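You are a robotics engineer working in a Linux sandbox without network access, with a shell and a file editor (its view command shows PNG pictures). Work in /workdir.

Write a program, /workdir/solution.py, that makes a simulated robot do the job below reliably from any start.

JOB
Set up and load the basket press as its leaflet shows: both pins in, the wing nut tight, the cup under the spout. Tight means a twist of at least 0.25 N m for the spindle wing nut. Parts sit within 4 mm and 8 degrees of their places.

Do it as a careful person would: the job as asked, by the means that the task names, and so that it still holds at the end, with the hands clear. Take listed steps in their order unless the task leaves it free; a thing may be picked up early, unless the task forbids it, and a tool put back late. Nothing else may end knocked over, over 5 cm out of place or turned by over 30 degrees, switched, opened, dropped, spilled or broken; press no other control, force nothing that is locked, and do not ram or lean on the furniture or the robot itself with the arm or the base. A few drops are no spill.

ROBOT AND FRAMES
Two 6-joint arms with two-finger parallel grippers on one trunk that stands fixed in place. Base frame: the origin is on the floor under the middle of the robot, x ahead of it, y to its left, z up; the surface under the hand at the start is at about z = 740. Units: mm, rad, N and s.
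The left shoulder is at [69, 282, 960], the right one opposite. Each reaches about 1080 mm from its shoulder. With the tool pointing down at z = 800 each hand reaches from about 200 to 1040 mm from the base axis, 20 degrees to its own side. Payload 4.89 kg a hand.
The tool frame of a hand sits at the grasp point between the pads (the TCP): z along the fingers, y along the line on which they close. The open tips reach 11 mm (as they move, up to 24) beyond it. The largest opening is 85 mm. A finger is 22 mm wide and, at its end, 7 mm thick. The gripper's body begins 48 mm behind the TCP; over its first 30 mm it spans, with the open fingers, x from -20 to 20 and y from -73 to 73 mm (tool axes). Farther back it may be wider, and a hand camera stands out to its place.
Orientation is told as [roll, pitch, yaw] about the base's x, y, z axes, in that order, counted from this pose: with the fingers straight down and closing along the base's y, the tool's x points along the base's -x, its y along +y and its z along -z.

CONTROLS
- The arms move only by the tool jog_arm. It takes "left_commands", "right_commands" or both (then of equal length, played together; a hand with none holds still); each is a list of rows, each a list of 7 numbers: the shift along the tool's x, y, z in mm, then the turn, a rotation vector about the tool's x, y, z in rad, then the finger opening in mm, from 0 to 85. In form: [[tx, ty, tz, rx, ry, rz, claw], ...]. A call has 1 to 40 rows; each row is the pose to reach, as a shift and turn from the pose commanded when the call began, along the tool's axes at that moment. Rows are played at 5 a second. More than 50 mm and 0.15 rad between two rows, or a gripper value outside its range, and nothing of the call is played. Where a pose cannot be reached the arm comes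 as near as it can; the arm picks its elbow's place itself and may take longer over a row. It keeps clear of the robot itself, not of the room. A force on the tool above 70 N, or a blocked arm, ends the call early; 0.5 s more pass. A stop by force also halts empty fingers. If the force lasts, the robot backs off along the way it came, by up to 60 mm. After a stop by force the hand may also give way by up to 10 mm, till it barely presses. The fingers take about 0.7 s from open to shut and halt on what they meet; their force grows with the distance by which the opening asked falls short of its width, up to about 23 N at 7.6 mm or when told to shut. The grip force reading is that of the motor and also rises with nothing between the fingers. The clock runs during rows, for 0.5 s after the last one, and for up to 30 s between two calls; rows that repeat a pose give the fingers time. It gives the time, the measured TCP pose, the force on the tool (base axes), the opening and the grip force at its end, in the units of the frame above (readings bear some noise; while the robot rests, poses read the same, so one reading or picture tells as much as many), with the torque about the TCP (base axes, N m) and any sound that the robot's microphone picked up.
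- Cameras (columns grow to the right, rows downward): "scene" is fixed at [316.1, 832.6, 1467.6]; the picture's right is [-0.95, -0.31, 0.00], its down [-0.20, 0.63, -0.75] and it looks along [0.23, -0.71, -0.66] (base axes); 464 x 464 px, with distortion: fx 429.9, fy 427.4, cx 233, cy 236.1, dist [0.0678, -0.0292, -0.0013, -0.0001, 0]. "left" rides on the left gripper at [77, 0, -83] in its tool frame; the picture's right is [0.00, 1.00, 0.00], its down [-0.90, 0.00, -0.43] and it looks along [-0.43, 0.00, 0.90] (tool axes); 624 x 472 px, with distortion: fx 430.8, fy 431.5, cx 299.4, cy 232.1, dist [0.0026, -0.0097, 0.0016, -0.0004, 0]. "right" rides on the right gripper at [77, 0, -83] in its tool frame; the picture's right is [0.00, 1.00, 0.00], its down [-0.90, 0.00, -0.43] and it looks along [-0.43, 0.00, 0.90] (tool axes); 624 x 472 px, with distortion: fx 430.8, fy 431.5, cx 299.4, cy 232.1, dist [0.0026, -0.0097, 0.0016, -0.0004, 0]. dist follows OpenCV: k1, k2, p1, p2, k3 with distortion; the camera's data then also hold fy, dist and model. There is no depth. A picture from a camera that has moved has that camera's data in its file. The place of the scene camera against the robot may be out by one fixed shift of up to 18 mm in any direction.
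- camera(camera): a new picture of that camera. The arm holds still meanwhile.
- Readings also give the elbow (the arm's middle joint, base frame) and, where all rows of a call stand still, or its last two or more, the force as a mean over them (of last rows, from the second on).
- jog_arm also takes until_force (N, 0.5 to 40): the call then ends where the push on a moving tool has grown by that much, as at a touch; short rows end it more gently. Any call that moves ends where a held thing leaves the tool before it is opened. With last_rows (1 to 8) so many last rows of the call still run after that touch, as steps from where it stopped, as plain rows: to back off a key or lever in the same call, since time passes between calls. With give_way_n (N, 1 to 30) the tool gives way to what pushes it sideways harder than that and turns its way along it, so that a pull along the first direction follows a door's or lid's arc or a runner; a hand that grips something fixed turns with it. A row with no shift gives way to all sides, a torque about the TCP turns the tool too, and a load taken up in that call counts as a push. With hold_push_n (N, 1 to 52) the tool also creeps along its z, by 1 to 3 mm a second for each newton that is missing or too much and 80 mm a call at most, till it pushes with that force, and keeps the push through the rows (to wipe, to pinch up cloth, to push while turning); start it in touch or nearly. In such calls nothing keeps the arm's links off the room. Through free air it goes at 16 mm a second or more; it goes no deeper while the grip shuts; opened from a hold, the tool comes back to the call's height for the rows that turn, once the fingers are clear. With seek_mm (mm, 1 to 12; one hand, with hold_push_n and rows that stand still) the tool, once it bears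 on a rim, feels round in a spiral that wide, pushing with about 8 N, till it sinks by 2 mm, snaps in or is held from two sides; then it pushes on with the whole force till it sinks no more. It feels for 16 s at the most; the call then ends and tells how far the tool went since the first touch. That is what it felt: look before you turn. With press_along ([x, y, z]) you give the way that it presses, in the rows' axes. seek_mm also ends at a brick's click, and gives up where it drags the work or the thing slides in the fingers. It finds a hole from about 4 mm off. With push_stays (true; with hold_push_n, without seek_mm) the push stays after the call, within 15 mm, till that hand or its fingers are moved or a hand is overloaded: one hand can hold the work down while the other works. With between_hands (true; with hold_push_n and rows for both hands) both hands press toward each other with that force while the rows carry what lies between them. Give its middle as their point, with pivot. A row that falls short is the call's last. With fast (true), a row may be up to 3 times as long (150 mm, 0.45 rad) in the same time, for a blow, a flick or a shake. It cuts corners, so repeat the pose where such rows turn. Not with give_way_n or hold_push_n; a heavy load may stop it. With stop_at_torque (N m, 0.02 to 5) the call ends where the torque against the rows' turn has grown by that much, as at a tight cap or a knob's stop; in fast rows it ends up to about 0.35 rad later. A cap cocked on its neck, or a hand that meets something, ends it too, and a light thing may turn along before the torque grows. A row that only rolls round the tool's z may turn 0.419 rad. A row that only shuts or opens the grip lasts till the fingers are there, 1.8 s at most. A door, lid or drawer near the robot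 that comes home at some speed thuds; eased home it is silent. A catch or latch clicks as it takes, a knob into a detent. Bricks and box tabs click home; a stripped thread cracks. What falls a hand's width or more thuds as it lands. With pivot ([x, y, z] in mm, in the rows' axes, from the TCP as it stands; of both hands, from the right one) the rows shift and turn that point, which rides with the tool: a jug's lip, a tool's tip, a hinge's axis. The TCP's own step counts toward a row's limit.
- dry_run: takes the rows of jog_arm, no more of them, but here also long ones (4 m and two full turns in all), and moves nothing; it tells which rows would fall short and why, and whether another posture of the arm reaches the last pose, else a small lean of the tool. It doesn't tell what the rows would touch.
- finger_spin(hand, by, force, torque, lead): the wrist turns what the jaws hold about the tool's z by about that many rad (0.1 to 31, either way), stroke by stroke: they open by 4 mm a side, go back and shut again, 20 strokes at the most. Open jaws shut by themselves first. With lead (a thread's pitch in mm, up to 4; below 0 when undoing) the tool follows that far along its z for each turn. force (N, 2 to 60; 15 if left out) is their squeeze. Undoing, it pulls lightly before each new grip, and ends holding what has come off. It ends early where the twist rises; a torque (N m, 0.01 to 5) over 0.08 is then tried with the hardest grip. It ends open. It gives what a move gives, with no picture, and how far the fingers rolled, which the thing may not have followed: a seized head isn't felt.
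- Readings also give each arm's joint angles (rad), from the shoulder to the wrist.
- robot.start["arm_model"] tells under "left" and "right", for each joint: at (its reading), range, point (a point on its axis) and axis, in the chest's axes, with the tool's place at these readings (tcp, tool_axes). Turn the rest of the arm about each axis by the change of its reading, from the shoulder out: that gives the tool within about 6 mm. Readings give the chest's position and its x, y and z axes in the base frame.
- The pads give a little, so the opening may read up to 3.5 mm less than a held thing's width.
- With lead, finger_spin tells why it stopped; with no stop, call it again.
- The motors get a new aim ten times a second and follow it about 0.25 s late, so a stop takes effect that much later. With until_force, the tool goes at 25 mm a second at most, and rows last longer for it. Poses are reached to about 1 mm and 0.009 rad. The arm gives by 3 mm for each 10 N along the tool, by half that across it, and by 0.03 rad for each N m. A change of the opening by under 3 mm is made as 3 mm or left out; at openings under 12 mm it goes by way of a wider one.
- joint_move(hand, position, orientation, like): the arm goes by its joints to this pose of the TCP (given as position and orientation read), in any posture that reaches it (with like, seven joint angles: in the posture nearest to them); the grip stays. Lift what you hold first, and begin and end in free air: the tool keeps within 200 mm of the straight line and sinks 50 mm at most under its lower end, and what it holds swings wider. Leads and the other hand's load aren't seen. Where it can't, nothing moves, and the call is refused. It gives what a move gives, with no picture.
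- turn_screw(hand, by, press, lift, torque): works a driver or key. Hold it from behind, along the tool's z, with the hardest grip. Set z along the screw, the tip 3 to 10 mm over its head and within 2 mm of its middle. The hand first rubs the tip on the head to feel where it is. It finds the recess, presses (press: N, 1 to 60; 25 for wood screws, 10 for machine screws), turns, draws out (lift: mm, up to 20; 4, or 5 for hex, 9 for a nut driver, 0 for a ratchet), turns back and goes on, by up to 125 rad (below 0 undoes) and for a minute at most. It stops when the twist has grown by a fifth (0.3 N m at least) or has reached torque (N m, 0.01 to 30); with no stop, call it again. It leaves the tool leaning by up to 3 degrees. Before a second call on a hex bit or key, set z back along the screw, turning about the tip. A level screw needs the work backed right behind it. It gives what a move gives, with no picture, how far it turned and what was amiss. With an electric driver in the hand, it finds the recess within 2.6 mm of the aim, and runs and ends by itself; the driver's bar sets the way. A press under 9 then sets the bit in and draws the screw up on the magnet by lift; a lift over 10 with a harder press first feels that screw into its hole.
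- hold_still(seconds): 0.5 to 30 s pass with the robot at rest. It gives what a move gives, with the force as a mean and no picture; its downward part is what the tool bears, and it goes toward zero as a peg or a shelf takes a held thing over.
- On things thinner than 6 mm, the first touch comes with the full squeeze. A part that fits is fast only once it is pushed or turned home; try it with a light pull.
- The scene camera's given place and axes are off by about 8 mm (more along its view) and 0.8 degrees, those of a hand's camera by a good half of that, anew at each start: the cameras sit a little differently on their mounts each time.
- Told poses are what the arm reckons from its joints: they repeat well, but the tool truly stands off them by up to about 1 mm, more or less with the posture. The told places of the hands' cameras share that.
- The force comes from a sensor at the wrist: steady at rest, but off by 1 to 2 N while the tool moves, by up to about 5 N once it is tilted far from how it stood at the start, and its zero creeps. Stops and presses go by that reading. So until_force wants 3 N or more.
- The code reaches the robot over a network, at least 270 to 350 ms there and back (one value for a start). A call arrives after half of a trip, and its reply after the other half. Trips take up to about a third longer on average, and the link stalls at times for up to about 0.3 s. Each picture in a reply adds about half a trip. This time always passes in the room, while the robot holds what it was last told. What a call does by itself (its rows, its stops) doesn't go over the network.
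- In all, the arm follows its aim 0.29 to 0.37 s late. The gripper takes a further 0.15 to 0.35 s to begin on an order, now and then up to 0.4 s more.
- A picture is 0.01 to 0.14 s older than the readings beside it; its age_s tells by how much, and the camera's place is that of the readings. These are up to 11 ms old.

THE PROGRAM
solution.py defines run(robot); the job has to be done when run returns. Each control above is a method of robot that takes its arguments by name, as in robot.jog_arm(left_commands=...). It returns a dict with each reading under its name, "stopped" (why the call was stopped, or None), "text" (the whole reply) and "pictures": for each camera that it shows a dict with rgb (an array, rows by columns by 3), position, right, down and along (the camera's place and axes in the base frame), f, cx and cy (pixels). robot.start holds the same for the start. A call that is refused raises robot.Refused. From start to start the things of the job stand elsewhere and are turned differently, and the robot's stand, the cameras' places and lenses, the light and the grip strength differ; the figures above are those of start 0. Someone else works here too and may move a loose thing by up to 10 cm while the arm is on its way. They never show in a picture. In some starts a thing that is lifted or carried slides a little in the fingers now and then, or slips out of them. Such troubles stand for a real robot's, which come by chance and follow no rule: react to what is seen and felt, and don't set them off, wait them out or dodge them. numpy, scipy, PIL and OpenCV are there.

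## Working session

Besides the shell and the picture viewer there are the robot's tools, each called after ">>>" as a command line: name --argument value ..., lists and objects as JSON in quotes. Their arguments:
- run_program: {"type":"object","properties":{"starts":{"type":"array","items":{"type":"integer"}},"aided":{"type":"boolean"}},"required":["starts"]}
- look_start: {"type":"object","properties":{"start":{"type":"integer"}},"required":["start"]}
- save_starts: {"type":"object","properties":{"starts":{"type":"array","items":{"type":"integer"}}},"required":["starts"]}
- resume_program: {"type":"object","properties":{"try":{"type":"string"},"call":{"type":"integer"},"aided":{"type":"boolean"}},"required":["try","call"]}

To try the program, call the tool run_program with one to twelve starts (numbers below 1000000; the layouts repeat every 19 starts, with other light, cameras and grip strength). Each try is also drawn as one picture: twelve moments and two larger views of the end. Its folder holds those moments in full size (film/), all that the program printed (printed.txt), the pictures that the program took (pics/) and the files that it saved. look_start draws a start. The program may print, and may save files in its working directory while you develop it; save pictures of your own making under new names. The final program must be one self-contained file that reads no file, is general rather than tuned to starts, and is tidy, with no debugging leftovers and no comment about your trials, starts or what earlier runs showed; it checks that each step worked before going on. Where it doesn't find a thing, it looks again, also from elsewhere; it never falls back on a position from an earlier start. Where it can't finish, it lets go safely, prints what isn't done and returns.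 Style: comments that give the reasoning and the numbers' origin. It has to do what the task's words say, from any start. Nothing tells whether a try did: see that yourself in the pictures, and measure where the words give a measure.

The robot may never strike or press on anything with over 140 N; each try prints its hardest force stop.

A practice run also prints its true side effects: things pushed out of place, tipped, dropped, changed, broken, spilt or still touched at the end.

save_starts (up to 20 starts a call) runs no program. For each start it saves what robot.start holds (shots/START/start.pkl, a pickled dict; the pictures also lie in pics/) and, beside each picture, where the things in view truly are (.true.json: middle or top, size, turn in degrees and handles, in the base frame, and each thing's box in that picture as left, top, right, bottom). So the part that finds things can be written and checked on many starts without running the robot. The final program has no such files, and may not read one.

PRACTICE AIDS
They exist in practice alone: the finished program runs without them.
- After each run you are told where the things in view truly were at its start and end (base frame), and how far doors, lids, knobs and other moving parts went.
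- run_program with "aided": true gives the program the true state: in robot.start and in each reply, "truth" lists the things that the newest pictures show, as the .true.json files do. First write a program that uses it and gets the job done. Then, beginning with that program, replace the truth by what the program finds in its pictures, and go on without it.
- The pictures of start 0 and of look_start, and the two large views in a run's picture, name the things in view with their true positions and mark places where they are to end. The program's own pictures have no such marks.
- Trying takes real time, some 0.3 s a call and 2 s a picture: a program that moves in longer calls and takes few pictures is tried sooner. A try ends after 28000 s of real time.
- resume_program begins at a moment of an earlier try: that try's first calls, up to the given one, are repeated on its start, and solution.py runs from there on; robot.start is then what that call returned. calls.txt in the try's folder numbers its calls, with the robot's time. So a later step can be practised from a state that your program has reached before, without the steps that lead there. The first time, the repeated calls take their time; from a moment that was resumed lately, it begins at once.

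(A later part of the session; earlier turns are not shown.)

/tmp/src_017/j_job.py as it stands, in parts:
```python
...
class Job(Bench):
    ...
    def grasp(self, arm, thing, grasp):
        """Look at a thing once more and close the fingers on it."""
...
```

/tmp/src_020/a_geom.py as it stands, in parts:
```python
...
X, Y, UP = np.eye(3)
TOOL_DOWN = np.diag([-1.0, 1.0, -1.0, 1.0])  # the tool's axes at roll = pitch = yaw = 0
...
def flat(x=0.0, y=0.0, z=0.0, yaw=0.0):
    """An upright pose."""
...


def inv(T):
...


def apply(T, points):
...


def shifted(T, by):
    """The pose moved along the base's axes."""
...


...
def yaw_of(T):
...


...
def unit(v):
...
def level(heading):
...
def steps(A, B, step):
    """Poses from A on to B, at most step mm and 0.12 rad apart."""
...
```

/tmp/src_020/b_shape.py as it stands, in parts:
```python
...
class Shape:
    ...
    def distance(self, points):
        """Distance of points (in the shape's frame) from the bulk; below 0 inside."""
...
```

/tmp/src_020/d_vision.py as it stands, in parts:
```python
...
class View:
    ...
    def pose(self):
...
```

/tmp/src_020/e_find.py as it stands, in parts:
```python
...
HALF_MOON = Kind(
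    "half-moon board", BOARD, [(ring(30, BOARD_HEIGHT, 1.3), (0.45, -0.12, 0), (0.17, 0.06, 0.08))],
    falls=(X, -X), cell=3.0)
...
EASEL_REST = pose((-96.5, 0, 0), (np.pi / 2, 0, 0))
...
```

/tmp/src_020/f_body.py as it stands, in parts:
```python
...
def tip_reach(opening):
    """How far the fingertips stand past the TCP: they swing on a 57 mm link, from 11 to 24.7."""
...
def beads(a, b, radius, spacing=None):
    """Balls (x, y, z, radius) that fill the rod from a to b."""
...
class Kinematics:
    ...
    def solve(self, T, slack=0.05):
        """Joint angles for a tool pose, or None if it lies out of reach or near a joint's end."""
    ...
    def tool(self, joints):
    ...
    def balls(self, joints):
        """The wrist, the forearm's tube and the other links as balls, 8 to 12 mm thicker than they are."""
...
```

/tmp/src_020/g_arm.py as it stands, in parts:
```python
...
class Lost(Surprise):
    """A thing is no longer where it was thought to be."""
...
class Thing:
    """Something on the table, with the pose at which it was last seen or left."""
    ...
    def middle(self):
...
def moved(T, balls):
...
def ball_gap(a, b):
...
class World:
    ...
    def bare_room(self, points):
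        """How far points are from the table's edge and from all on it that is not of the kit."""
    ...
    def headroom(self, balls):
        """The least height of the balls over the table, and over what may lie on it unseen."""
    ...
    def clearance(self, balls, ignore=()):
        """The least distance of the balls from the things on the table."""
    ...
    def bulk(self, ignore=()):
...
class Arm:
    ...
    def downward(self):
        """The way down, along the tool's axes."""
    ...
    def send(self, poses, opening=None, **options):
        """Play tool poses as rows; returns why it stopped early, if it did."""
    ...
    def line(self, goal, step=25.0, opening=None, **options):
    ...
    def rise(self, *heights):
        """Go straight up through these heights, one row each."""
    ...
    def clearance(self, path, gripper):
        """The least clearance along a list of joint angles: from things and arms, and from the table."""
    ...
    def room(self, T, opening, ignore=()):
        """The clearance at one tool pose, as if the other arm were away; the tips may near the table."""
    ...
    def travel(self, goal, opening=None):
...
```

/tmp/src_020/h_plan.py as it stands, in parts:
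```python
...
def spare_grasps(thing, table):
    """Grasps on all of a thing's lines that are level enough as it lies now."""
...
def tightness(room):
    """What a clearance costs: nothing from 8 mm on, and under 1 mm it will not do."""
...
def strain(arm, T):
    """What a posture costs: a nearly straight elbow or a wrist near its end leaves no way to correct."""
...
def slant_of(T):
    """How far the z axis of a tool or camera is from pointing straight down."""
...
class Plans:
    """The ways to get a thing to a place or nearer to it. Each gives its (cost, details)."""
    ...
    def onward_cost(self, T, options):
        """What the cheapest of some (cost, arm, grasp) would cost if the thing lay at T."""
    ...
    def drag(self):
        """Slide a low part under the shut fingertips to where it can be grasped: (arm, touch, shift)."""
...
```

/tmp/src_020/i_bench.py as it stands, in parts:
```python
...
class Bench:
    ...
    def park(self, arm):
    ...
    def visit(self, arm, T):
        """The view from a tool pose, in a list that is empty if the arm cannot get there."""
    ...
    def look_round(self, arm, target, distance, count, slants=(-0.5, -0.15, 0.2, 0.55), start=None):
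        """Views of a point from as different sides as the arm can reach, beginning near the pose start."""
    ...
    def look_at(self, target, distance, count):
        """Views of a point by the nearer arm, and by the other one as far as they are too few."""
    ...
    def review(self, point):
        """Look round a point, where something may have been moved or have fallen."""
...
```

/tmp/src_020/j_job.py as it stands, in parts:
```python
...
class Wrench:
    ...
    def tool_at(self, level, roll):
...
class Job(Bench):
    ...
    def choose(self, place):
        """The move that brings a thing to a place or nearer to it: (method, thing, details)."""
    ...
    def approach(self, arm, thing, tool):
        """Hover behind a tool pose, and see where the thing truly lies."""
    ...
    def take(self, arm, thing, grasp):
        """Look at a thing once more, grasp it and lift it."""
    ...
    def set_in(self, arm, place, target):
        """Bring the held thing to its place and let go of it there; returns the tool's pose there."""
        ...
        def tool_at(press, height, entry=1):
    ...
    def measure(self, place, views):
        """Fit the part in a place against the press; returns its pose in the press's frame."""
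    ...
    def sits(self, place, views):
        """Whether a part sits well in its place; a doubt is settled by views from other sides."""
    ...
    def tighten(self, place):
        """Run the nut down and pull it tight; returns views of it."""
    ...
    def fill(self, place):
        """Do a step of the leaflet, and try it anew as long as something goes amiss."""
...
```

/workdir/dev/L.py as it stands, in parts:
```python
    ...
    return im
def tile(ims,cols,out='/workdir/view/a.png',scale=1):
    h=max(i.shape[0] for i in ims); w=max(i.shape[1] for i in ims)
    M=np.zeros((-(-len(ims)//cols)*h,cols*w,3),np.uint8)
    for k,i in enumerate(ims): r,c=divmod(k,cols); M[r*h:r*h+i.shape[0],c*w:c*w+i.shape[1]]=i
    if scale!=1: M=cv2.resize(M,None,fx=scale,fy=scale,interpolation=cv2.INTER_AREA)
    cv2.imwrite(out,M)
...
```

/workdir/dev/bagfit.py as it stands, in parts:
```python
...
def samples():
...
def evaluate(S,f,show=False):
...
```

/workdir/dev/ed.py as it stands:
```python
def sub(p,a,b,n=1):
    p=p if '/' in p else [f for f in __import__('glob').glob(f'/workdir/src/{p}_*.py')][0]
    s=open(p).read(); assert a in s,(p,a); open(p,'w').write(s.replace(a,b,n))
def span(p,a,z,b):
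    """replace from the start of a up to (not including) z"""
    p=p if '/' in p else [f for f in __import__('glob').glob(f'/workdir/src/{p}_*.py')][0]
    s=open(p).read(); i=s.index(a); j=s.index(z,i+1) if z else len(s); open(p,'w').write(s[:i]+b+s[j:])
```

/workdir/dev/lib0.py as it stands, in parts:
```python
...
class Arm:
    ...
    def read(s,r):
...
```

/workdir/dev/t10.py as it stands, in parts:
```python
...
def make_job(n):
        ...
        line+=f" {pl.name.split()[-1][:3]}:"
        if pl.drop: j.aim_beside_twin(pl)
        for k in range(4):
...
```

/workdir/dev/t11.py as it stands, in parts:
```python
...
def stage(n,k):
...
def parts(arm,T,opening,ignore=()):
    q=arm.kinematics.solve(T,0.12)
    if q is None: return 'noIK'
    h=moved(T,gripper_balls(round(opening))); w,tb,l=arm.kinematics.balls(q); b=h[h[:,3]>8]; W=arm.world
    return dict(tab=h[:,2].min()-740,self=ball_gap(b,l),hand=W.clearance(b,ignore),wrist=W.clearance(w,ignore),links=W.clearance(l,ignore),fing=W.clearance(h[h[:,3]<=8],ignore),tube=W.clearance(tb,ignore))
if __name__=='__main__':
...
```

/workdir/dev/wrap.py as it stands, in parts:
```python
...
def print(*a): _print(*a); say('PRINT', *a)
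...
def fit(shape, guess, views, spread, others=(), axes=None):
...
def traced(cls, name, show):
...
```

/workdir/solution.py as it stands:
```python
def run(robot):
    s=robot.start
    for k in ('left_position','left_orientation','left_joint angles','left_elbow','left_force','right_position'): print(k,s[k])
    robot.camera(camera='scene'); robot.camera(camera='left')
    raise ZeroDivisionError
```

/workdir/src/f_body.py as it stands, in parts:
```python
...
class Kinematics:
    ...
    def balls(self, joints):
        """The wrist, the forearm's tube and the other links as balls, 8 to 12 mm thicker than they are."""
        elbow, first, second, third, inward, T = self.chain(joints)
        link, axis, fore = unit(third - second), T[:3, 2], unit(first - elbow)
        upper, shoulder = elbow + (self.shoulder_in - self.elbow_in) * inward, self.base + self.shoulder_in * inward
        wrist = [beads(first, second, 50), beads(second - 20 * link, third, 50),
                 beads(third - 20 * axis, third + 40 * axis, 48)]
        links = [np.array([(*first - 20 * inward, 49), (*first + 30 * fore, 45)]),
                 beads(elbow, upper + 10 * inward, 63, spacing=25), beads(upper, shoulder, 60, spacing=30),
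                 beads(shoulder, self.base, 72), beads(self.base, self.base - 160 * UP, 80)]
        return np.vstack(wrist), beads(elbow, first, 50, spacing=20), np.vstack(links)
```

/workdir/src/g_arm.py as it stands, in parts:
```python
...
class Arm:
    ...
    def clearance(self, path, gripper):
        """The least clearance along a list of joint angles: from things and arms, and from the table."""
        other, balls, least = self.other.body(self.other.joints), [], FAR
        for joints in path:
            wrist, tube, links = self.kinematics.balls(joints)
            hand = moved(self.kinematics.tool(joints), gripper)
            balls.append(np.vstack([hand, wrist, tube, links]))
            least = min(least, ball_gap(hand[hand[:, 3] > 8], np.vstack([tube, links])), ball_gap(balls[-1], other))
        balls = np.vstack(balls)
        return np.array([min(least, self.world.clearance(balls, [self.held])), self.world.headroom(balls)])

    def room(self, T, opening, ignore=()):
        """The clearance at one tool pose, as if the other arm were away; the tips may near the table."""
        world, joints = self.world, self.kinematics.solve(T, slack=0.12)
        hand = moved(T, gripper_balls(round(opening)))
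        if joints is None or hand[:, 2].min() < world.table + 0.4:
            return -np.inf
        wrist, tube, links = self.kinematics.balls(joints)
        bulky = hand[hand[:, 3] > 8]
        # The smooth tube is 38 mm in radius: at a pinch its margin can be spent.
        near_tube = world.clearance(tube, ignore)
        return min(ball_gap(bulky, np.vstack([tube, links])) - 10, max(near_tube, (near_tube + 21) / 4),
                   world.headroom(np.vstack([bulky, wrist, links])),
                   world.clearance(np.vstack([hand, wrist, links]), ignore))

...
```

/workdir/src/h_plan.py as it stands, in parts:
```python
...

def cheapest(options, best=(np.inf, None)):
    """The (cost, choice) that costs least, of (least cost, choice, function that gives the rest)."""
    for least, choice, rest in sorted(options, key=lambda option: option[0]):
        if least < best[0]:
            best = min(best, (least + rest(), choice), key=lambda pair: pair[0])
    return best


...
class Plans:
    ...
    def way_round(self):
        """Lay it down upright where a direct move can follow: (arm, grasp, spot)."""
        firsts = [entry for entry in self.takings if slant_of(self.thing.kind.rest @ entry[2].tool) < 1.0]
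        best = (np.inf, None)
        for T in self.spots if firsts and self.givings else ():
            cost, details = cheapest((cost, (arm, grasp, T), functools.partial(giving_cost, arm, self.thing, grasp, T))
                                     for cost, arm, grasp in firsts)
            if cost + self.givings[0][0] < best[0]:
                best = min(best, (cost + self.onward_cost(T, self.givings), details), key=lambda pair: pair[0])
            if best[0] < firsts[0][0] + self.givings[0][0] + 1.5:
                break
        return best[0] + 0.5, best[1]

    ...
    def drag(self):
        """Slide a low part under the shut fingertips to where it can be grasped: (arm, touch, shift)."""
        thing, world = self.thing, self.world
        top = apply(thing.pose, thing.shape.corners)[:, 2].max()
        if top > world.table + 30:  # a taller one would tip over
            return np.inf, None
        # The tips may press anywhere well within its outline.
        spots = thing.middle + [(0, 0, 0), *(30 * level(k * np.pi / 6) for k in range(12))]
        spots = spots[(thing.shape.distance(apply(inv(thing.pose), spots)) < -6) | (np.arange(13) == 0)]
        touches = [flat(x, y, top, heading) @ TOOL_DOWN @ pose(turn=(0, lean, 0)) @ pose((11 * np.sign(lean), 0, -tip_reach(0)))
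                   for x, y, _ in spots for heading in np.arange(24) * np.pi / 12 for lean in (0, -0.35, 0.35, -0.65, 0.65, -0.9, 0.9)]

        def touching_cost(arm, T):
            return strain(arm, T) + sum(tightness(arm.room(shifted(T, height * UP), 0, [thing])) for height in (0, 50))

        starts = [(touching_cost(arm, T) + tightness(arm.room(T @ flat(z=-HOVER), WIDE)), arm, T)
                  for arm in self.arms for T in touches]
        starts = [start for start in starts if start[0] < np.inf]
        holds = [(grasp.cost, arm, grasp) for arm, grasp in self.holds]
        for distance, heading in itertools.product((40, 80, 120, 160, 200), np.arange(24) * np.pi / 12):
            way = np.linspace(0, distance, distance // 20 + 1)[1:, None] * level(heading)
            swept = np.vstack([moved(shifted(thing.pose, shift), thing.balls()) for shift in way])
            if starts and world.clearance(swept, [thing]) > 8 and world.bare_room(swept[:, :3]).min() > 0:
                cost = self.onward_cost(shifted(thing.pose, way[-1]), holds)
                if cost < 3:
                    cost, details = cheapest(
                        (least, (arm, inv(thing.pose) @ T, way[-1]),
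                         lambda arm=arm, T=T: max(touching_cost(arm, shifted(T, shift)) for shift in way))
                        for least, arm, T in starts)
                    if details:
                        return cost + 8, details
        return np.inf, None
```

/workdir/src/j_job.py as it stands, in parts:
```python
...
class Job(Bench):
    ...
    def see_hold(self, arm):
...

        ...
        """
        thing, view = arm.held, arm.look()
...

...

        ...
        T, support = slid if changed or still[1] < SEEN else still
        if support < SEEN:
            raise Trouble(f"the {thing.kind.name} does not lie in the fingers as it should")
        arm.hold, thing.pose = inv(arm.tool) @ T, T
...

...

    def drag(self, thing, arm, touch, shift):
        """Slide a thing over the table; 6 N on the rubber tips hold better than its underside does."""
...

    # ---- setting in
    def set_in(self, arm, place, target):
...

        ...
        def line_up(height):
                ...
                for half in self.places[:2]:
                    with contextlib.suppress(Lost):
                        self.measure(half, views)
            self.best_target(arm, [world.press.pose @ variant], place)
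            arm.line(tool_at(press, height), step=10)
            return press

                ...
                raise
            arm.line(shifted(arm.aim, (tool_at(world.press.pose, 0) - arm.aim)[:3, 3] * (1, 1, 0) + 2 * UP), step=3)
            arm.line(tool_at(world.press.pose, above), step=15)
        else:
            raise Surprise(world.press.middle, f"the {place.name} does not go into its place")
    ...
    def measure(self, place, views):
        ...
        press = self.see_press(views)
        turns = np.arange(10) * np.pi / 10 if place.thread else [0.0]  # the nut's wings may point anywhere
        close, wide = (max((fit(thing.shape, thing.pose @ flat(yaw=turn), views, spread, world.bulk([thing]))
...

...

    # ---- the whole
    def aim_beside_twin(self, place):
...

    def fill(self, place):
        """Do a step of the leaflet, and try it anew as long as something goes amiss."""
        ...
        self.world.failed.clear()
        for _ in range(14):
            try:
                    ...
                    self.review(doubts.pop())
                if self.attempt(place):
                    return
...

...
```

```bash
cd /workdir; cat > /tmp/e1.py <<'E'
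exec(open('/workdir/dev/ed.py').read())
sub('g','''        # The smooth tube is 38 mm in radius: at a pinch its margin can be spent.
        near_tube = world.clearance(tube, ignore)
        return min(ball_gap(bulky, np.vstack([tube, links])) - 10, max(near_tube, (near_tube + 21) / 4),
                   world.headroom(np.vstack([bulky, wrist, links])),
                   world.clearance(np.vstack([hand, wrist, links]), ignore))''','''        return min(ball_gap(bulky, links) - 10, world.headroom(np.vstack([bulky, wrist, links])),
                   world.clearance(np.vstack([hand, wrist, links]), ignore))''')
sub('g','''        wrist, tube, links = self.kinematics.balls(joints)
        bulky''','''        wrist, links = self.kinematics.balls(joints)
        bulky''')
sub('g','''            wrist, tube, links = self.kinematics.balls(joints)
            hand = moved(self.kinematics.tool(joints), gripper)
            balls.append(np.vstack([hand, wrist, tube, links]))
            least = min(least, ball_gap(hand[hand[:, 3] > 8], np.vstack([tube, links])), ball_gap(balls[-1], other))''','''            wrist, links = self.kinematics.balls(joints)
            hand = moved(self.kinematics.tool(joints), gripper)
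            balls.append(np.vstack([hand, wrist, links]))
            least = min(least, ball_gap(hand[hand[:, 3] > 8], links), ball_gap(balls[-1], other))''')
sub('f','''"""The wrist, the forearm's tube and the other links as balls, 8 to 12 mm thicker than they are."""''','''"""The wrist and the links before it as balls, a few mm thicker than they are."""''')
sub('f','''        links = [np.array([(*first - 20 * inward, 49), (*first + 30 * fore, 45)]),
''','''        links = [beads(elbow, first, 54, spacing=15), np.array([(*first - 20 * inward, 49), (*first + 30 * fore, 45)]),
''')
sub('f','''return np.vstack(wrist), beads(elbow, first, 50, spacing=20), np.vstack(links)''','''return np.vstack(wrist), np.vstack(links)''')
E
python /tmp/e1.py; grep -n "kinematics.balls" src/*.py | cut -c1-150; (timeout 560 python dev/t10.py 0 1 2 3 4 5 6 7 8 9 > /tmp/a.txt 2>&1 & timeout 560 python dev/t10.py 10 11 12 13 14 15 16 17 18 > /tmp/b.txt 2>&1; wait); cat /tmp/a.txt /tmp/b.txt | cut -c1-330
```

```text
src/g_arm.py:182:        return np.vstack([*self.kinematics.balls(joints), hand[::2]])
src/g_arm.py:188:            wrist, links = self.kinematics.balls(joints)
src/g_arm.py:201:        wrist, links = self.kinematics.balls(joints)
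src/h_plan.py:251:        near = min(ball_gap(np.vstack(giver.kinematics.balls(joints[0])), taker.body(joints[2])),
src/h_plan.py:252:                   ball_gap(np.vstack(taker.kinematics.balls(joints[2])), giver.body(joints[0])))
0: hal:l0.2/36 hal:l0.2/36 pin:r0.3/10 pin:l0.2/0>l0.3/10 bag:l0.0/12 bag:l0.0/12 boa:l0.2/12 boa:r0.2/12 blo:l0.2/12 blo:l0.2/12 pla:l1.1/0 nut:l0.4/0 cup:l0.2/12 21
1: hal:l0.2/36 hal:l0.2/36 pin:r2.0/10 pin:r0.6/17>l0.8/10 bag:r0.0/12 bag:l0.0/12 boa:l0.2/12 boa:l0.2/12 blo:r0.2/12 blo:l0.2/12 pla:l1.1/12 nut:r0.4/0 cup:r0.2/12 21
2: hal:l0.2/36 hal:r0.2/36 pin:l0.6/27 pin:l0.2/0>r0.8/34 bag:r0.0/12 bag:r0.1/0 boa:rdrag[-35. -20.   0.]>r0.5/12 boa:ldrag[-141.  141.    0.]>l0.7/0>l0.3/12 blo:l0.2/12 blo:l0.6/12 pla:l1.8/36 nut:l0.4/12 cup:r0.1/5 25
3: hal:l0.2/36 hal:l0.2/36 pin:r0.4/20 pin:r0.3/0>l0.7/20 bag:l0.0/12 bag:l0.0/12 boa:l0.2/12 boa:l0.2/12 blo:l0.2/12 blo:l0.2/12 pla:l1.1/0 nut:r0.4/12 cup:l0.2/12 21
4: hal:l0.2/36 hal:l0.2/36 pin:r0.4/20 pin:l0.4/0 bag:l0.0/12 bag:l0.0/12 boa:l0.2/12 boa:l0.2/12 blo:l0.2/12 blo:l0.3/12 pla:l1.1/0 nut:r0.4/0 cup:l0.2/12 15
5: hal:l0.2/36 hal:l0.2/36 pin:r0.6/27 pin:STUCK[ 925. -478.  747.] bag:r0.0/24 bag:l0.0/12 boa:r0.2/12 boa:r0.2/12 blo:r0.2/12 blo:r0.2/0 pla:r1.4/24 nut:r0.4/12 cup:r0.2/12 11
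6: hal:l0.2/36 hal:l0.2/36 pin:r0.2/10 pin:l3.2/24>l0.4/10 bag:l0.0/12 bag:l0.0/12 boa:l0.2/12 boa:r0.2/12 blo:l0.2/12 blo:l0.3/12 pla:r1.1/0 nut:l0.4/0 cup:l0.2/12 18
7: hal:l0.2/36 hal:r0.2/36 pin:r0.4/20 pin:l0.3/10 bag:l0.0/12 bag:l0.0/12 boa:l0.2/12 boa:l0.2/12 blo:r0.2/12 blo:l0.3/12 pla:l1.1/0 nut:r0.4/0 cup:r0.2/12 16
8: hal:l0.2/36 hal:r0.2/36 pin:[10s]l0.2/0>r0.8/20 pin:r0.2/0>l0.5/10 bag:l0.0/12 bag:l0.0/12 boa:l0.2/12 boa:l0.2/12 blo:l0.2/12 blo:r0.2/12 pla:l1.1/0 nut:l0.4/0 cup:l0.2/12 29
9: hal:l0.2/36 hal:l0.2/36 pin:r0.4/20 pin:l1.7/10 bag:l0.0/12 bag:l0.0/12 boa:l0.2/12 boa:l0.2/12 blo:l0.2/12 blo:l0.2/12 pla:r1.1/0 nut:l0.4/0 cup:l0.2/12 13
10: hal:l0.2/36 hal:l0.2/36 pin:r0.5/20 pin:r0.2/10>l0.6/20 bag:r0.0/12 bag:l0.0/12 boa:l0.2/12 boa:l0.2/12 blo:l0.2/12 blo:r3.1/12 pla:l1.1/12 nut:r0.4/0 cup:l0.2/12 22
11: hal:l0.2/36 hal:l0.2/36 pin:r0.4/20 pin:l0.2/0 bag:l0.0/12 bag:l0.0/12 boa:r0.2/12 boa:l0.2/12 blo:r0.2/12 blo:r1.0/12 pla:r1.1/0 nut:l0.6/12 cup:l0.2/12 14
12: hal:l0.2/36 hal:l0.2/24 pin:l0.3/10>r0.7/20 pin:l0.4/0>l0.4/10 bag:l0.0/12 bag:l0.0/12 boa:l0.2/12 boa:r0.2/12 blo:l0.2/12 blo:l0.2/12 pla:r1.1/12 nut:r1.9/12>l0.4/0 cup:l0.2/12 35
13: hal:l0.2/36 hal:l0.2/36 pin:r0.6/27 pin:r0.2/0>l0.6/20 bag:l0.0/12 bag:r0.0/12 boa:l0.2/12 boa:l0.5/12 blo:l0.2/12 blo:l0.2/12 pla:r1.1/0 nut:l0.4/0 cup:l0.2/12 18
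14: hal:l0.2/36 hal:r0.2/36 pin:r0.6/27 pin:r0.6/24>l0.5/20 bag:l0.0/12 bag:l0.0/12 boa:l0.2/12 boa:l0.2/12 blo:l0.2/12 blo:r0.3/12 pla:l1.1/0 nut:r0.4/12 cup:l0.2/12 18
15: hal:l0.2/36 hal:l0.2/36 pin:r0.4/20 pin:l0.2/0>l0.3/10 bag:l0.0/12 bag:l0.0/12 boa:l0.2/12 boa:r0.3/48 blo:l0.2/12 blo:l0.2/12 pla:l1.1/0 nut:r0.4/0 cup:l0.2/12 22
16: hal:l0.2/36 hal:l0.2/36 pin:r0.4/20 pin:l0.8/20 bag:l0.0/12 bag:l0.0/12 boa:l0.2/12 boa:l0.2/12 blo:r0.2/12 blo:l0.2/12 pla:l1.1/0 nut:r0.4/0 cup:l0.2/12 15
17: hal:l0.2/36 hal:l0.2/36 pin:l0.3/0>r0.7/20 pin:l3.2/24>l0.4/10 bag:l0.0/12 bag:r0.0/12 boa:l0.2/12 boa:l0.2/12 blo:l0.2/12 blo:r0.2/12 pla:r1.1/0 nut:l0.4/0 cup:l0.2/12 28
18: hal:l0.2/36 hal:l0.2/36 pin:r0.4/12>r0.6/20 pin:r1.3/17>l0.8/10 bag:l0.0/12 bag:l0.0/12 boa:r0.2/12 boa:r0.2/12 blo:r0.2/12 blo:l0.2/12 pla:r1.2/24 nut:r0.4/0 cup:l0.2/12 28
```

```bash
cd /workdir; sed -i 's/w,tb,l=arm.kinematics.balls(q)/w,l=arm.kinematics.balls(q)/; s/,tube=W.clearance(tb,ignore)//' dev/t11.py; cat > /tmp/q2.py <<'E'
_s=open("/workdir/dev/t11.py").read(); exec(_s[:_s.rindex("if __na"+"me__")])
j=make_job(5); w=j.world
t=min((t for t in w.things if t.kind and not t.place),key=lambda t:np.hypot(*(t.middle[:2]-(925,-478))))
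print('pin axis (to head)',t.pose[:3,2],t.middle)
for o in w.things:
    if np.linalg.norm(o.middle-t.middle)<350: print(o.kind.name if o.kind else 'E/P',o.middle,np.degrees(yaw_of(o.pose)).round())
a=j.arms[1]
G=spare_grasps(t,740)+GRASPS[t.kind]
B=sorted(((a.room(t.pose@g.tool,g.opening),i) for i,g in enumerate(G)),key=lambda x:-x[0])
for r,i in B[:10]:
    g=G[i]; T=t.pose@g.tool; print(round(r,1),g.width,g.opening,T[:3,2],{k:round(float(v),1) for k,v in parts(a,T,g.opening).items()})
# arm clearance as a function of the lean's direction
for sl in (0,15,30,40,50,60):
    row=[]
    for h in range(0,360,30):
        T=flat(*t.middle,np.radians(h))@pose(turn=(0,np.radians(sl),0))@TOOL_DOWN@flat(z=-22); q=a.kinematics.solve(T,.12)
        if q is None: q=a.kinematics.solve(T@flat(yaw=np.pi),.12)
        row.append('  --' if q is None else f'{w.clearance(np.vstack(a.kinematics.balls(q))):4.0f}')
    print(sl,*row)
E
python /tmp/q2.py
```

```text
pin axis (to head) [-0.52  0.86  0.  ] [ 925.18 -478.3   747.  ]
pin [ 925.18 -478.3   747.  ] 121.0
press block [ 753. -264.  753.] 83.0
pin [ 851.35 -190.95  747.  ] -172.0
half-moon board [ 625.   -338.97  747.  ] 80.0
thrust plate [ 826. -375.  751.] -63.0
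wing nut [ 814.  -258.   751.4] -132.0
pin block [ 915. -355.  751.] -90.0
E/P [ 771.  -660.   872.5] 180.0
-15.9 14 25.0 [-0.17 -0.1  -0.98] {'tab': 1.8, 'self': 57.1, 'hand': 27.0, 'wrist': 40.0, 'links': -15.9, 'fing': 5.5}
-15.9 14 25.0 [-0.17 -0.1  -0.98] {'tab': 1.8, 'self': 57.1, 'hand': 27.0, 'wrist': 40.0, 'links': -15.9, 'fing': 5.5}
-16.6 14 25.0 [-0.11  0.18 -0.98] {'tab': 3.4, 'self': 66.4, 'hand': 24.3, 'wrist': 35.5, 'links': -16.6, 'fing': 5.5}
-16.6 14 25.0 [-0.11  0.18 -0.98] {'tab': 3.4, 'self': 66.4, 'hand': 24.3, 'wrist': 35.5, 'links': -16.6, 'fing': 5.5}
-16.6 14 20.4 [-0.11  0.18 -0.98] {'tab': 3.2, 'self': 66.4, 'hand': 26.1, 'wrist': 35.5, 'links': -16.6, 'fing': 3.0}
-16.6 14 20.4 [-0.11  0.18 -0.98] {'tab': 3.2, 'self': 66.4, 'hand': 26.1, 'wrist': 35.5, 'links': -16.6, 'fing': 3.0}
-16.9 14 20.4 [-0.17 -0.1  -0.98] {'tab': 1.6, 'self': 57.1, 'hand': 27.1, 'wrist': 40.0, 'links': -16.9, 'fing': 3.2}
-16.9 14 20.4 [-0.17 -0.1  -0.98] {'tab': 1.6, 'self': 57.1, 'hand': 27.1, 'wrist': 40.0, 'links': -16.9, 'fing': 3.2}
-17.6 14 25.0 [-0.11  0.18 -0.98] {'tab': 1.7, 'self': 66.3, 'hand': 23.4, 'wrist': 34.5, 'links': -17.6, 'fing': 5.5}
-17.6 14 25.0 [-0.11  0.18 -0.98] {'tab': 1.7, 'self': 66.3, 'hand': 23.4, 'wrist': 34.5, 'links': -17.6, 'fing': 5.5}
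0  -23  -23  -23  -23  -23  -23  -23  -23  -23  -23  -23  -23
15   --   --  -26  -31  -48  -57  -61  -57  -47  -29  -26   --
30   --   --   --  -50  -67  -70  -53  -68  -65  -45   --   --
40   --   --   --  -37  -60  -55  -60  -77  -71  -56   --   --
50   --   --   --   --  -35  -45  -66  -80  -82  -62   --   --
60   --   --   --   --   --  -45  -64  -89  -88   --   --   --
```

```bash
cd /workdir; cat >> /tmp/q2.py <<'E'
print(a.kinematics.limits.round(2).tolist(), a.kinematics.wrist_in, a.kinematics.elbow_in, a.kinematics.tool_length)
E_=[o for o in w.things if o.shape is EASEL and o.middle[1]<-500][0]
for h in (70,90,110,130):
  for sl in (40,46,52,58):
    T=flat(*t.middle,np.radians(h))@pose(turn=(0,np.radians(sl),0))@TOOL_DOWN@flat(z=-22); q=a.kinematics.solve(T,-.2)
    if q is None: print(h,sl,'--'); continue
    b=np.vstack(a.kinematics.balls(q)); d=E_.shape.distance(apply(inv(E_.pose),b[:,:3]))-b[:,3]; k=d.argmin()
    print(h,sl,q,b[k],d[k].round())
E
python /tmp/q2.py | tail -17
```

```text
[[-2.97, 2.97], [-1.66, 1.95], [0.03, 2.86], [-1.15, 4.76], [-2.97, 2.97], [-3.05, 3.05]] 127.02480326854274 7.001592638312552 241.97428319965448
70 40 --
70 46 --
70 52 --
70 58 --
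90 40 [-0.03  1.23  0.74  1.99  2.27 -1.61] [ 728.32 -430.51  986.77   54.  ] -34.0
90 46 [-0.    1.27  0.72  1.99  2.37 -1.58] [ 731.61 -414.87  970.79   54.  ] -19.0
90 52 [ 0.02  1.3   0.69  1.97  2.48 -1.54] [ 747.95 -400.52  947.44   54.  ] -5.0
90 58 [ 0.04  1.34  0.65  1.94  2.58 -1.5 ] [ 750.75 -387.87  928.86   54.  ] 8.0
110 40 [-0.04  1.13  1.04  2.48  2.21 -2.06] [ 765.88 -461.85  918.8    49.  ] -49.0
110 46 [-0.02  1.16  1.05  2.57  2.31 -2.08] [ 763.87 -445.23  895.55   49.  ] -37.0
110 52 [ 0.    1.2   1.04  2.65  2.41 -2.1 ] [ 762.78 -430.21  869.75   49.  ] -17.0
110 58 [ 0.02  1.25  1.02  2.75  2.5  -2.14] [ 762.95 -416.95  841.21   49.  ] -1.0
130 40 [-0.08  1.07  1.24  2.85  2.04 -2.48] [ 718.07 -487.7   898.32   49.  ] -67.0
130 46 [-0.06  1.1   1.26  2.98  2.12 -2.51] [ 712.55 -474.4   872.19   49.  ] -58.0
130 52 [-0.05  1.15  1.26  3.12  2.19 -2.55] [ 709.25 -462.4   844.     49.  ] -46.0
130 58 [-0.03  1.2   1.24  3.26  2.26 -2.6 ] [ 708.5  -451.78  813.97   49.  ] -36.0
```

```bash
cd /workdir; cat > dev/t12.py <<'E'
_s=open("/workdir/dev/t11.py").read(); exec(_s[:_s.rindex("if __na"+"me__")])
def real_job(run,k):
    S=pickle.load(open(f'/workdir/runs/{run}/state{k}.pkl','rb')); s,L=pickle.load(open(f'/workdir/runs/{run}/log.pkl','rb'))
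    r=_R(); r.start=s; job=Job(r); kinds=list(STOCK); w=job.world; w.table=S['table']; w.unseen=0; w.things=[]
    for kk,T,m,p in S['things']:
        t=Thing(PRESS if kk=='P' else EASEL if kk=='E' else kinds[kk].shape,T,None if isinstance(kk,str) else kinds[kk],m)
        if p is not None: t.place=job.places[p]; job.places[p].thing=t; t.place.done=True
        w.things.append(t)
    w.press=w.things[0]; w.floor_plan=S['plan']
    for a,(l,mount) in zip(job.arms,S['lens']): vars(a.lens).update(l); a.mount=mount
    return job
def plan_picture(w,out='/workdir/view/a.png'):
    places,room=w.floor_plan; im=np.repeat(np.clip(room*3+80*(room>0),0,255).astype(np.uint8)[...,None],3,2)
    for t in w.things:
        c=(apply(t.pose,t.shape.points)[:,:2]-places[0,0,:2])/(places[1,1,:2]-places[0,0,:2])
        c=c[(c>=0).all(1)&(c<np.array(room.shape)-1).all(1)].astype(int); im[c[:,0],c[:,1]]=(0,0,255) if t.kind else (255,0,0)
    cv2.imwrite(out,np.ascontiguousarray(im[::-1,::-1]))
E
cat > /tmp/q3.py <<'E'
exec(open('/workdir/dev/t12.py').read())
j=real_job('020_start78',7); w=j.world; plan_picture(w)
t=[t for t in w.things if t.kind is HALF_MOON and not t.place][0]; print(t.middle,np.degrees(yaw_of(t.pose)),[(o.middle,np.degrees(yaw_of(o.pose@inv(EASEL_REST)))) for o in w.things if o.shape is EASEL])
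j2=make_job(2); print([(o.middle,np.degrees(yaw_of(o.pose@inv(EASEL_REST)))) for o in j2.world.things if o.shape is EASEL],[(o.middle,np.degrees(yaw_of(o.pose))) for o in j2.world.things if o.kind is HALF_MOON])
print(w.clearance(moved(t.pose,t.balls()),[t]))
for d in (80,120,160,200):
    row=[]
    for h in np.arange(6,19)*np.pi/12:
        way=np.linspace(0,d,d//20+1)[1:,None]*level(h); swept=np.vstack([moved(shifted(t.pose,s),t.balls()) for s in way])
        c=Plans(j.arms,t,j.places[7],[]); row.append(f'{w.clearance(swept,[t]):.0f}/{w.bare_room(swept[:,:3]).min():.0f}/{c.onward_cost(shifted(t.pose,way[-1]),[(g.cost,a,g) for a,g in c.holds]):.1f}')
    print(d,*row)
E
python /tmp/q3.py; sed -n '/def bare/,/return/p' src/e_find.py
```

```text
[1045.43   37.86  746.88] -4.700607188908572 [(array([828.31, 559.5 , 872.5 ]), np.float64(0.021207482920341768)), (array([537.89, -56.91, 872.5 ]), np.float64(178.51765983497964)), (array([ 525.15, -850.25,  872.5 ]), np.float64(0.04978838076122003))]
[(array([539. , -58. , 872.5]), np.float64(178.0)), (array([829. , 560. , 872.5]), np.float64(0.0))] [(array([ 978.98, -188.01,  747.  ]), np.float64(-153.0)), (array([1047.03,   39.  ,  747.  ]), np.float64(-4.000000000000005))]
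40.0
80 -3/48/inf -3/52/inf -0/56/inf 20/44/inf 36/28/inf 28/20/inf 26/20/inf 28/20/inf 36/20/inf 40/4/inf 40/0/inf 40/0/inf 40/0/inf
120 -4/48/inf -3/52/inf -3/56/inf 20/32/inf 7/0/inf -1/0/inf -3/0/inf -2/0/inf 2/0/inf 21/4/inf 40/0/inf 40/0/inf 40/0/inf
160 -4/48/inf -4/52/inf -3/56/inf 20/32/inf 7/0/0.7 -3/0/0.6 -3/0/1.1 -3/0/inf -3/0/inf -1/0/inf 26/0/inf 40/0/inf 40/0/inf
200 -4/48/inf -4/52/inf -3/56/inf 20/32/0.5 7/0/0.4 -3/0/0.4 -3/0/0.7 -3/0/inf -3/0/inf -3/0/inf 8/0/inf 40/0/inf 40/0/inf
    def bare(self, parts, cell=4.0):
        """Places on the table, and the bare room round each once the given parts are gone."""
        places, odd, plain = self.grid(cell), 0, 0
        for view, (colour, seen) in zip(self.views, self.laid_out([view.image for view in self.views], cell, 0)):
            tints = tint(colour) - view.lens.wood
            slope = np.hypot(*np.gradient(tints[..., 0]))
            strange = (np.abs(tints[..., 1:]).max(2) > 0.09) | (slope > 0.1)
            odd, plain = odd + seen * strange, plain + seen * ~strange
        free = plain > odd
        for part in parts:  # with its shadow and what it hides
            free |= np.linalg.norm((places - part.middle)[..., :2], axis=2) < part.shape.radius + 12
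        return places, ndimage.distance_transform_edt(np.pad(free, 1))[1:-1, 1:-1] * cell
```

View /workdir/view/a.png

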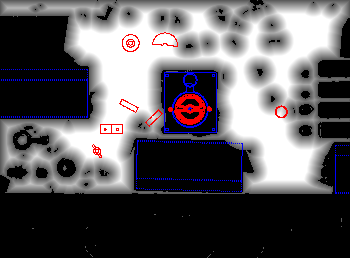

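```bash
cd /workdir; cat > /tmp/q3.py <<'E'
exec(open('/workdir/dev/t12.py').read())
for j in (real_job('020_start78',7),stage(2,7)):
    w=j.world
    thing=max([t for t in w.things if t.kind is HALF_MOON],key=lambda t:t.middle[0]); top=apply(thing.pose, thing.shape.corners)[:, 2].max()
    spots = thing.middle + [(0, 0, 0), *(r * level(k * np.pi / 6) for k in range(12) for r in (15,30,40))]
    spots = spots[(thing.shape.distance(apply(inv(thing.pose), spots)) < -4)]
    R=[]
    for x,y,_ in spots:
      for h in np.arange(24)*np.pi/12:
        for lean in (0, -0.35, 0.35,-.5,.5, -0.65, 0.65,-.78,.78, -0.9, 0.9,-1.05,1.05):
            T=flat(x, y, top, h) @ TOOL_DOWN @ pose(turn=(0, lean, 0)) @ pose((11 * np.sign(lean), 0, -tip_reach(0)))
            for a in j.arms:
                if strain(a,T)<np.inf: R.append((min(a.room(T,0,[thing]),a.room(shifted(T,50*UP),0,[thing])),a.room(T@flat(z=-HOVER),WIDE),strain(a,T),a.side,round(x),round(y),round(np.degrees(h)),lean))
    R.sort(key=lambda r:-min(r[:2])); print(len(R),sum(min(r[:2])>1 for r in R))
    for r in R[:6]: print(np.array(r[:3]),r[3:])
    print(Plans(j.arms,thing,j.places[7],[]).drag()[0])
E
time python /tmp/q3.py
```

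```text
289 6
[10.56 40.    0.15] ('left', 1030, 64, 345, -0.78)
[ 8.12 40.    0.  ] ('left', 1030, 64, 345, -0.9)
[ 1.46 40.    0.34] ('left', 1030, 64, 0, -0.78)
[ 1.41 14.59  0.78] ('left', 1032, 45, 150, 0.78)
[ 1.41 14.59  0.28] ('left', 1032, 45, 330, -0.78)
[ 1.14 34.98  0.2 ] ('left', 1030, 64, 0, -0.9)
inf
272 8
[11.55 40.    0.16] ('left', 1032, 65, 345, -0.78)
[ 9.02 40.    0.02] ('left', 1032, 65, 345, -0.9)
[ 3.12 14.07  0.3 ] ('left', 1034, 46, 330, -0.78)
[ 3.12 14.07  0.79] ('left', 1034, 46, 150, 0.78)
[ 2.82 40.    0.35] ('left', 1032, 65, 0, -0.78)
[ 2.6  33.31  0.21] ('left', 1032, 65, 0, -0.9)
11.62169771155054
real	0m7.217s
user	0m7.295s
sys	0m0.176s
```

```bash
cd /workdir; cat > /tmp/e2.py <<'E'
exec(open('/workdir/dev/ed.py').read())
# ---- planner: shared fingertip poses, settle plan
sub('h','''def cheapest(options''','''def fingertips(spots):
    """Tool poses in which the shut fingertips bear on one of these spots from above, upright or leaning."""
    return [flat(*spot, heading) @ TOOL_DOWN @ pose(turn=(0, lean, 0)) @ pose((11 * np.sign(lean), 0, -tip_reach(0)))
            for spot in spots for heading in np.arange(24) * np.pi / 12 for lean in np.arange(-7, 8) * 0.13]


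def touching_cost(arm, thing, T, shifts=()):
    """The cost of coming down on a thing with the shut fingertips, and of sliding it through some shifts."""
    cost = strain(arm, T)
    for shift in (0 * UP, 35 * UP, 70 * UP, *shifts):
        if cost < np.inf:
            cost += tightness(arm.room(shifted(T, shift), 0, [thing]))
    return cost


def cheapest(options''')
span('h','''        # The tips may press anywhere well within its outline.''','''        holds = [(grasp.cost, arm, grasp) for arm, grasp in self.holds]''','''        # The tips may press anywhere well within its outline.
        spots = thing.middle + [(0, 0, 0), *(30 * level(k * np.pi / 6) for k in range(12))]
        spots = spots[(thing.shape.distance(apply(inv(thing.pose), spots)) < -4) | (np.arange(13) == 0)]
        starts = [(touching_cost(arm, thing, T) + slant_of(T), arm, T)
                  for T in fingertips([(x, y, top) for x, y, _ in spots]) for arm in self.arms]
        starts = [(cost, arm, T) for cost, arm, T in starts if cost < np.inf and arm.room(T @ flat(z=-HOVER), WIDE) > 3]
''')
span('h','''                    cost, details = cheapest(
                        (least, (arm, inv(thing.pose) @ T, way[-1]),''','''                    if details:''','''                    cost, details = cheapest((least, (arm, inv(thing.pose) @ T, way[-1]),
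                                              functools.partial(touching_cost, arm, thing, T, way))
                                             for least, arm, T in starts)
''')
# ---- job
span('j','''    def drag(self, thing''','''    # ---- setting in''','''    def slide(self, arm, thing, tool, shift):
        """From above, put the shut fingertips on a thing and slide it.

        Pressing with 6 N, their rubber holds better than the thing's underside does.
        """
        arm.travel(shifted(tool, 70 * UP), 0)
        if arm.line(shifted(tool, -5 * UP), step=4, until_force=4) and arm.tool[2, 3] < tool[2, 3] + 8:
            start = arm.aim
            rows = steps(start, shifted(start, shift), max(0.7, np.linalg.norm(shift) / 30))
            arm.send([start] * 3 + rows + rows[-1:] * 3, hold_push_n=6, press_along=arm.downward())
            thing.pose = shifted(thing.pose, (arm.tool - start)[:3, 3] * (1, 1, 0))
        arm.rise(3, 8, 20, 45, 70)

    def drag(self, thing, arm, touch, shift):
        self.approach(arm, thing, thing.pose @ touch)
        self.slide(arm, thing, thing.pose @ touch, shift)
        self.review(thing.middle)

''')
sub('j','''            arm.line(shifted(arm.aim, (tool_at(world.press.pose, 0) - arm.aim)[:3, 3] * (1, 1, 0) + 2 * UP), step=3)
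            arm.line(tool_at(world.press.pose, above), step=15)
''','''            deep = thing.pose[2, 3] < world.table + RIM - 3
            arm.line(shifted(arm.aim, (tool_at(world.press.pose, 0) - arm.aim)[:3, 3] * (1, 1, 0) + 2 * UP), step=3)
            arm.line(tool_at(world.press.pose, above), step=15)
            if place.drop:  # stopped at the rim it has met the wall, and farther down its twin
                variant = variant @ flat(x=1.0 if deep else -0.8)
''')
span('j','''        turns = np.arange(10) * np.pi / 10 if place.thread''','''        if support < SEEN:
            raise Lost(thing, f"the {place.name} is not seen''','''        guesses = [thing.pose]
        if place.thread:  # the nut's wings may point anywhere
            guesses = [thing.pose @ flat(yaw=turn) for turn in np.arange(10) * np.pi / 10]
        if place.drop:  # it has fallen anyhow, and shadows in the basket can pass for its outline
            guesses = [thing.pose @ flat(x, yaw=turn) for x in (-1.5, 1.5) for turn in (-0.05, 0, 0.05)]
        close, wide = (max((fit(thing.shape, T, views, spread, world.bulk([thing])) for T in guesses),
                           key=lambda pair: pair[1])
                       for spread in ((1.5, 1.5, 0.5, 0.005, 0.005, 0.04), (4, 4, 4, 0.08, 0.08, 0.15)))
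        T, support = wide if wide[1] > close[1] + (0.1 if place.drop else 0.05) else close
''')
span('j','''    # ---- the whole''','''    def fill(self, place)''','''    # ---- the bags and the boards, which have to be dropped
    def aim_beside_twin(self, place, again):
        """Aim a bag or board 1 mm clear of the spindle, and 3 mm clear of its twin as that lies."""
        outward, turn = 1.0, 0.0
        for twin in self.places:
            if twin.kind is place.kind and twin.thing and twin is not place:
                if again:  # the twin may be what was in the way
                    self.measure(twin, self.look_at(twin.thing.middle, 230, 2))
                    self.settle(twin)
                off = inv(self.world.press.pose @ twin.pose) @ twin.thing.pose
                # Right in their places the two leave 2 mm between them, and 3.4 mm to the wall.
                outward, turn = np.clip(1 - off[0, 3], 1, 2), np.clip(yaw_of(off), -0.06, 0.06)
        place.variants = [place.pose @ flat(x=12, yaw=turn) @ flat(x=outward - 12)]

    def settle(self, place):
        """Slide a dropped part to within about half of what the job allows."""
        thing, goal = place.thing, self.world.press.pose @ place.pose
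        for _ in range(3):
            miss = (apply(goal, thing.shape.middle) - thing.middle) * (1, 1, 0)
            if np.linalg.norm(miss) < 2.2:
                return
            shift = miss + 1.5 * unit(miss)  # the arm and the rubber give that much before it moves
            # 30 mm from the spindle, there is room for the hand over the tips.
            spot = apply(goal, (30, 0, thing.shape.corners[:, 2].max())) - miss / 2
            touch = cheapest((strain(arm, T) + 2 * slant_of(T), (arm, T), functools.partial(touching_cost, arm, thing, T, [shift]))
                             for T in fingertips([spot]) for arm in self.arms)[1]
            if touch is None:
                return
            arm, tool = touch
            self.park(arm.other)
            self.slide(arm, thing, tool, shift)
            place.done = self.sits(place, self.look_round(arm, thing.middle, 230, 1, (-0.2, 0.2)))

    # ---- the whole
    def bring(self, thing, arm, grasp, target, place):
        self.take(arm, thing, grasp)
        if place.kind is HALF_MOON:  # held off its middle, a board lands 1 mm toward the fingers
            place.variants = [T @ flat(y=-np.sign(grasp.tool[1, 3])) for T in place.variants]
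        tool = self.set_in(arm, place, target)
        if not place.thread:
            views = self.visit(arm, tool @ flat(z=-HOVER - 20)) or self.look_at(thing.middle, 230, 1)
            place.done = self.sits(place, views)

    def attempt(self, place, again):
        """One try at a step of the leaflet; tells whether the step is over."""
        stays = place.drop or place.thread  # such a part cannot be taken out again
        if not (stays and place.thing):
            if place.drop:
                self.aim_beside_twin(place, again)
            method, thing, details = self.choose(place)
            method(thing, *details)
        if place.drop and place.thing:
            self.settle(place)
        if place.thread and place.thing:
            place.done = self.sits(place, self.tighten(place))
        return place.done or stays and place.thing

''')
sub('j','''        for _ in range(14):''','''        for tries in range(14):''')
sub('j','''if self.attempt(place):''','''if self.attempt(place, tries > 0):''')
E
python /tmp/e2.py; sed -i 's/j.aim_beside_twin(pl)/j.aim_beside_twin(pl,False)/' dev/t10.py; sed -n '/^def flat/,/^$/p;/^def steps/,/^$/p' src/a_geom.py
cat > /tmp/q4.py <<'E'
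exec(open('/workdir/dev/t12.py').read())
for n in range(19):
    row=[]; t0=time.time()
    for k in (4,5,6,7):
        j=stage(n,k+1); pl=j.places[k]; thing=pl.thing; goal=j.world.press.pose@pl.pose
        for miss in (np.array([3.,0,0]),np.array([-3.,0,0])):
            shift=miss*1.5; spot = apply(goal, (30, 0, thing.shape.corners[:, 2].max())) - miss / 2
            c,touch = cheapest((strain(arm, T) + 2 * slant_of(T), (arm, T), functools.partial(touching_cost, arm, thing, T, [shift])) for T in fingertips([spot]) for arm in j.arms)
            row.append(f'{c:.1f}/{np.degrees(slant_of(touch[1])):.0f}{touch[0].side[0]}' if touch else 'X')
    print(n,*row,round((time.time()-t0)/8,1),flush=True)
j=real_job('020_start78',7); t0=time.time(); m,t,d=j.choose(j.places[7]); print(m.__name__,d[0].side,d[2],np.degrees(slant_of(t.pose@d[1])),time.time()-t0)
E
time python /tmp/q4.py
```

```text
def flat(x=0.0, y=0.0, z=0.0, yaw=0.0):
    """An upright pose."""
    return pose((x, y, z), (0, 0, yaw))

def steps(A, B, step):
    """Poses from A on to B, at most step mm and 0.12 rad apart."""
    distance, angle = gap(A, B)
    count = int(max(distance / step, angle / 0.12)) + 1
    return [between(A, B, (k + 1) / count) for k in range(count)]

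0 0.5/0l 1.0/0l 1.1/0l 0.6/0l 0.3/0l 0.8/0l 0.9/0l 0.4/0l 0.7
1 0.5/0l 1.0/0l 1.1/0l 0.6/0l 0.3/0l 0.8/0l 0.9/0l 0.4/0l 0.6
2 1.0/0l 0.5/0l 0.6/0r 1.1/0r 0.8/0l 0.3/0l 0.4/0r 0.9/0r 0.5
3 0.5/0l 1.0/0l 1.1/0l 0.6/0l 0.3/0l 0.8/0l 0.9/0l 0.4/0l 0.6
4 0.5/0l 1.0/0l 1.1/0l 0.6/0l 0.3/0l 0.8/0l 0.9/0l 0.4/0l 0.6
5 2.7/37r 2.3/45l 1.1/0r 0.6/0r 1.8/37r 2.1/37r 0.9/0r 0.4/0r 0.6
6 0.5/0l 1.0/0l 1.1/0l 0.6/0l 0.3/0l 0.8/0l 0.9/0l 0.4/0l 0.6
7 0.5/0l 1.0/0l 1.1/0l 0.6/0l 0.3/0l 0.8/0l 0.9/0l 0.4/0l 0.6
8 0.5/0l 1.0/0l 1.1/0l 0.6/0l 0.3/0l 0.8/0l 0.9/0l 0.4/0l 0.6
9 0.5/0l 1.0/0l 1.1/0l 0.6/0l 0.3/0l 0.8/0l 0.9/0l 0.4/0l 0.7
10 0.5/0l 1.0/0l 1.1/0l 0.6/0l 0.3/0l 0.8/0l 0.9/0l 0.4/0l 0.7
11 0.5/0l 1.0/0l 1.1/0l 0.6/0l 0.3/0l 0.8/0l 0.9/0l 0.4/0l 0.7
12 0.5/0l 1.0/0l 1.1/0l 0.6/0l 0.3/0l 0.8/0l 0.9/0l 0.4/0l 0.6
13 0.5/0l 1.0/0l 1.1/0l 0.6/0l 0.3/0l 0.8/0l 0.9/0l 0.4/0l 0.7
14 0.5/0l 1.0/0l 1.1/0l 0.6/0l 0.3/0l 0.8/0l 0.9/0l 0.4/0l 0.6
15 0.5/0l 1.0/0l 1.1/0l 0.6/0l 0.3/0l 0.8/0l 0.9/0l 0.4/0l 0.6
16 0.5/0l 1.0/0l 1.1/0l 0.6/0l 0.3/0l 0.8/0l 0.9/0l 0.4/0l 0.6
17 0.5/0l 1.0/0l 1.1/0l 0.6/0l 0.3/0l 0.8/0l 0.9/0l 0.4/0l 0.7
18 0.5/0l 1.0/0l 1.1/0l 0.6/0l 0.3/0l 0.8/0l 0.9/0l 0.4/0l 0.7
drag left [-141.42  141.42    0.  ] 44.6907080202042 1.1744155883789062
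real	1m39.013s
user	1m37.846s
sys	0m0.355s
```

```bash
cd /workdir; cat > /tmp/e3.py <<'E'
exec(open('/workdir/dev/ed.py').read())
sub('j','''                    self.measure(twin, self.look_at(twin.thing.middle, 230, 2))
                    self.settle(twin)
''','''                    with contextlib.suppress(Lost):
                        self.measure(twin, self.look_at(twin.thing.middle, 230, 2))
                        self.settle(twin)
''')
E
python /tmp/e3.py; cat > /tmp/q5.py <<'E'
exec(open('/workdir/dev/bagfit.py').read().split("if __name__")[0])
S=list(samples()); rng=np.random.default_rng(0)
def f(place,v,P,others):
    g=P@place.pose@flat(x=rng.uniform(0,2),y=rng.uniform(-.5,.5),yaw=rng.uniform(-.01,.01))
    guesses=[g@flat(x,yaw=turn) for x in (-1.5,1.5) for turn in (-0.05,0,0.05)]
    c,w=(max((fit(place.kind.shape,T,[v],s,others) for T in guesses),key=lambda p:p[1]) for s in ((1.5, 1.5, 0.5, 0.005, 0.005, 0.04), (4, 4, 4, 0.08, 0.08, 0.15)))
    return w if w[1]>c[1]+0.1 else c
evaluate(S*2,f,True)
E
python /tmp/q5.py; cat >> dev/wrap.py <<'E'
traced(Job, 'slide', lambda a, r: f"{a[1].side} shift {a[4]} lean {np.degrees(slant_of(a[3])):.0f}")
E
python dev/build.py --resume runs/020_start78 --first 7
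```

```text
020_start81 back mash bag true [-0.5 -4.  -4. ] err [0.67 1.02 2.16] 0.68
   back mash bag 42 mean [ 0.08 -0.22 -0.17] sd [0.37 0.53 0.88] max [0.92 1.1  2.16]
   front mash bag 38 mean [-0.06  0.02 -0.09] sd [0.33 0.39 0.51] max [0.66 0.99 0.97]
   back board 38 mean [ 0.04  0.14 -0.05] sd [0.23 0.32 0.24] max [0.48 0.61 0.59]
   front board 36 mean [ 0.04  0.07 -0.01] sd [0.32 0.29 0.27] max [0.67 0.61 0.46]Traceback (most recent call last):
  File "/workdir/dev/build.py", line 9, in <module>
    b=open(f'/workdir/runs/{a.resume}/state{a.first}.pkl','rb').read(); R=base64.b64encode(zlib.compress(b)).decode(); print('resume at call',pickle.loads(b)['calls'])
      ~~~~^^^^^^^^^^^^^^^^^^^^^^^^^^^^^^^^^^^^^^^^^^^^^^^^^^^^^
FileNotFoundError: [Errno 2] No such file or directory: '/workdir/runs/runs/020_start78/state7.pkl'
```

```bash
cd /workdir; python dev/build.py --resume 020_start78 --first 7
```

```text
resume at call 270
```

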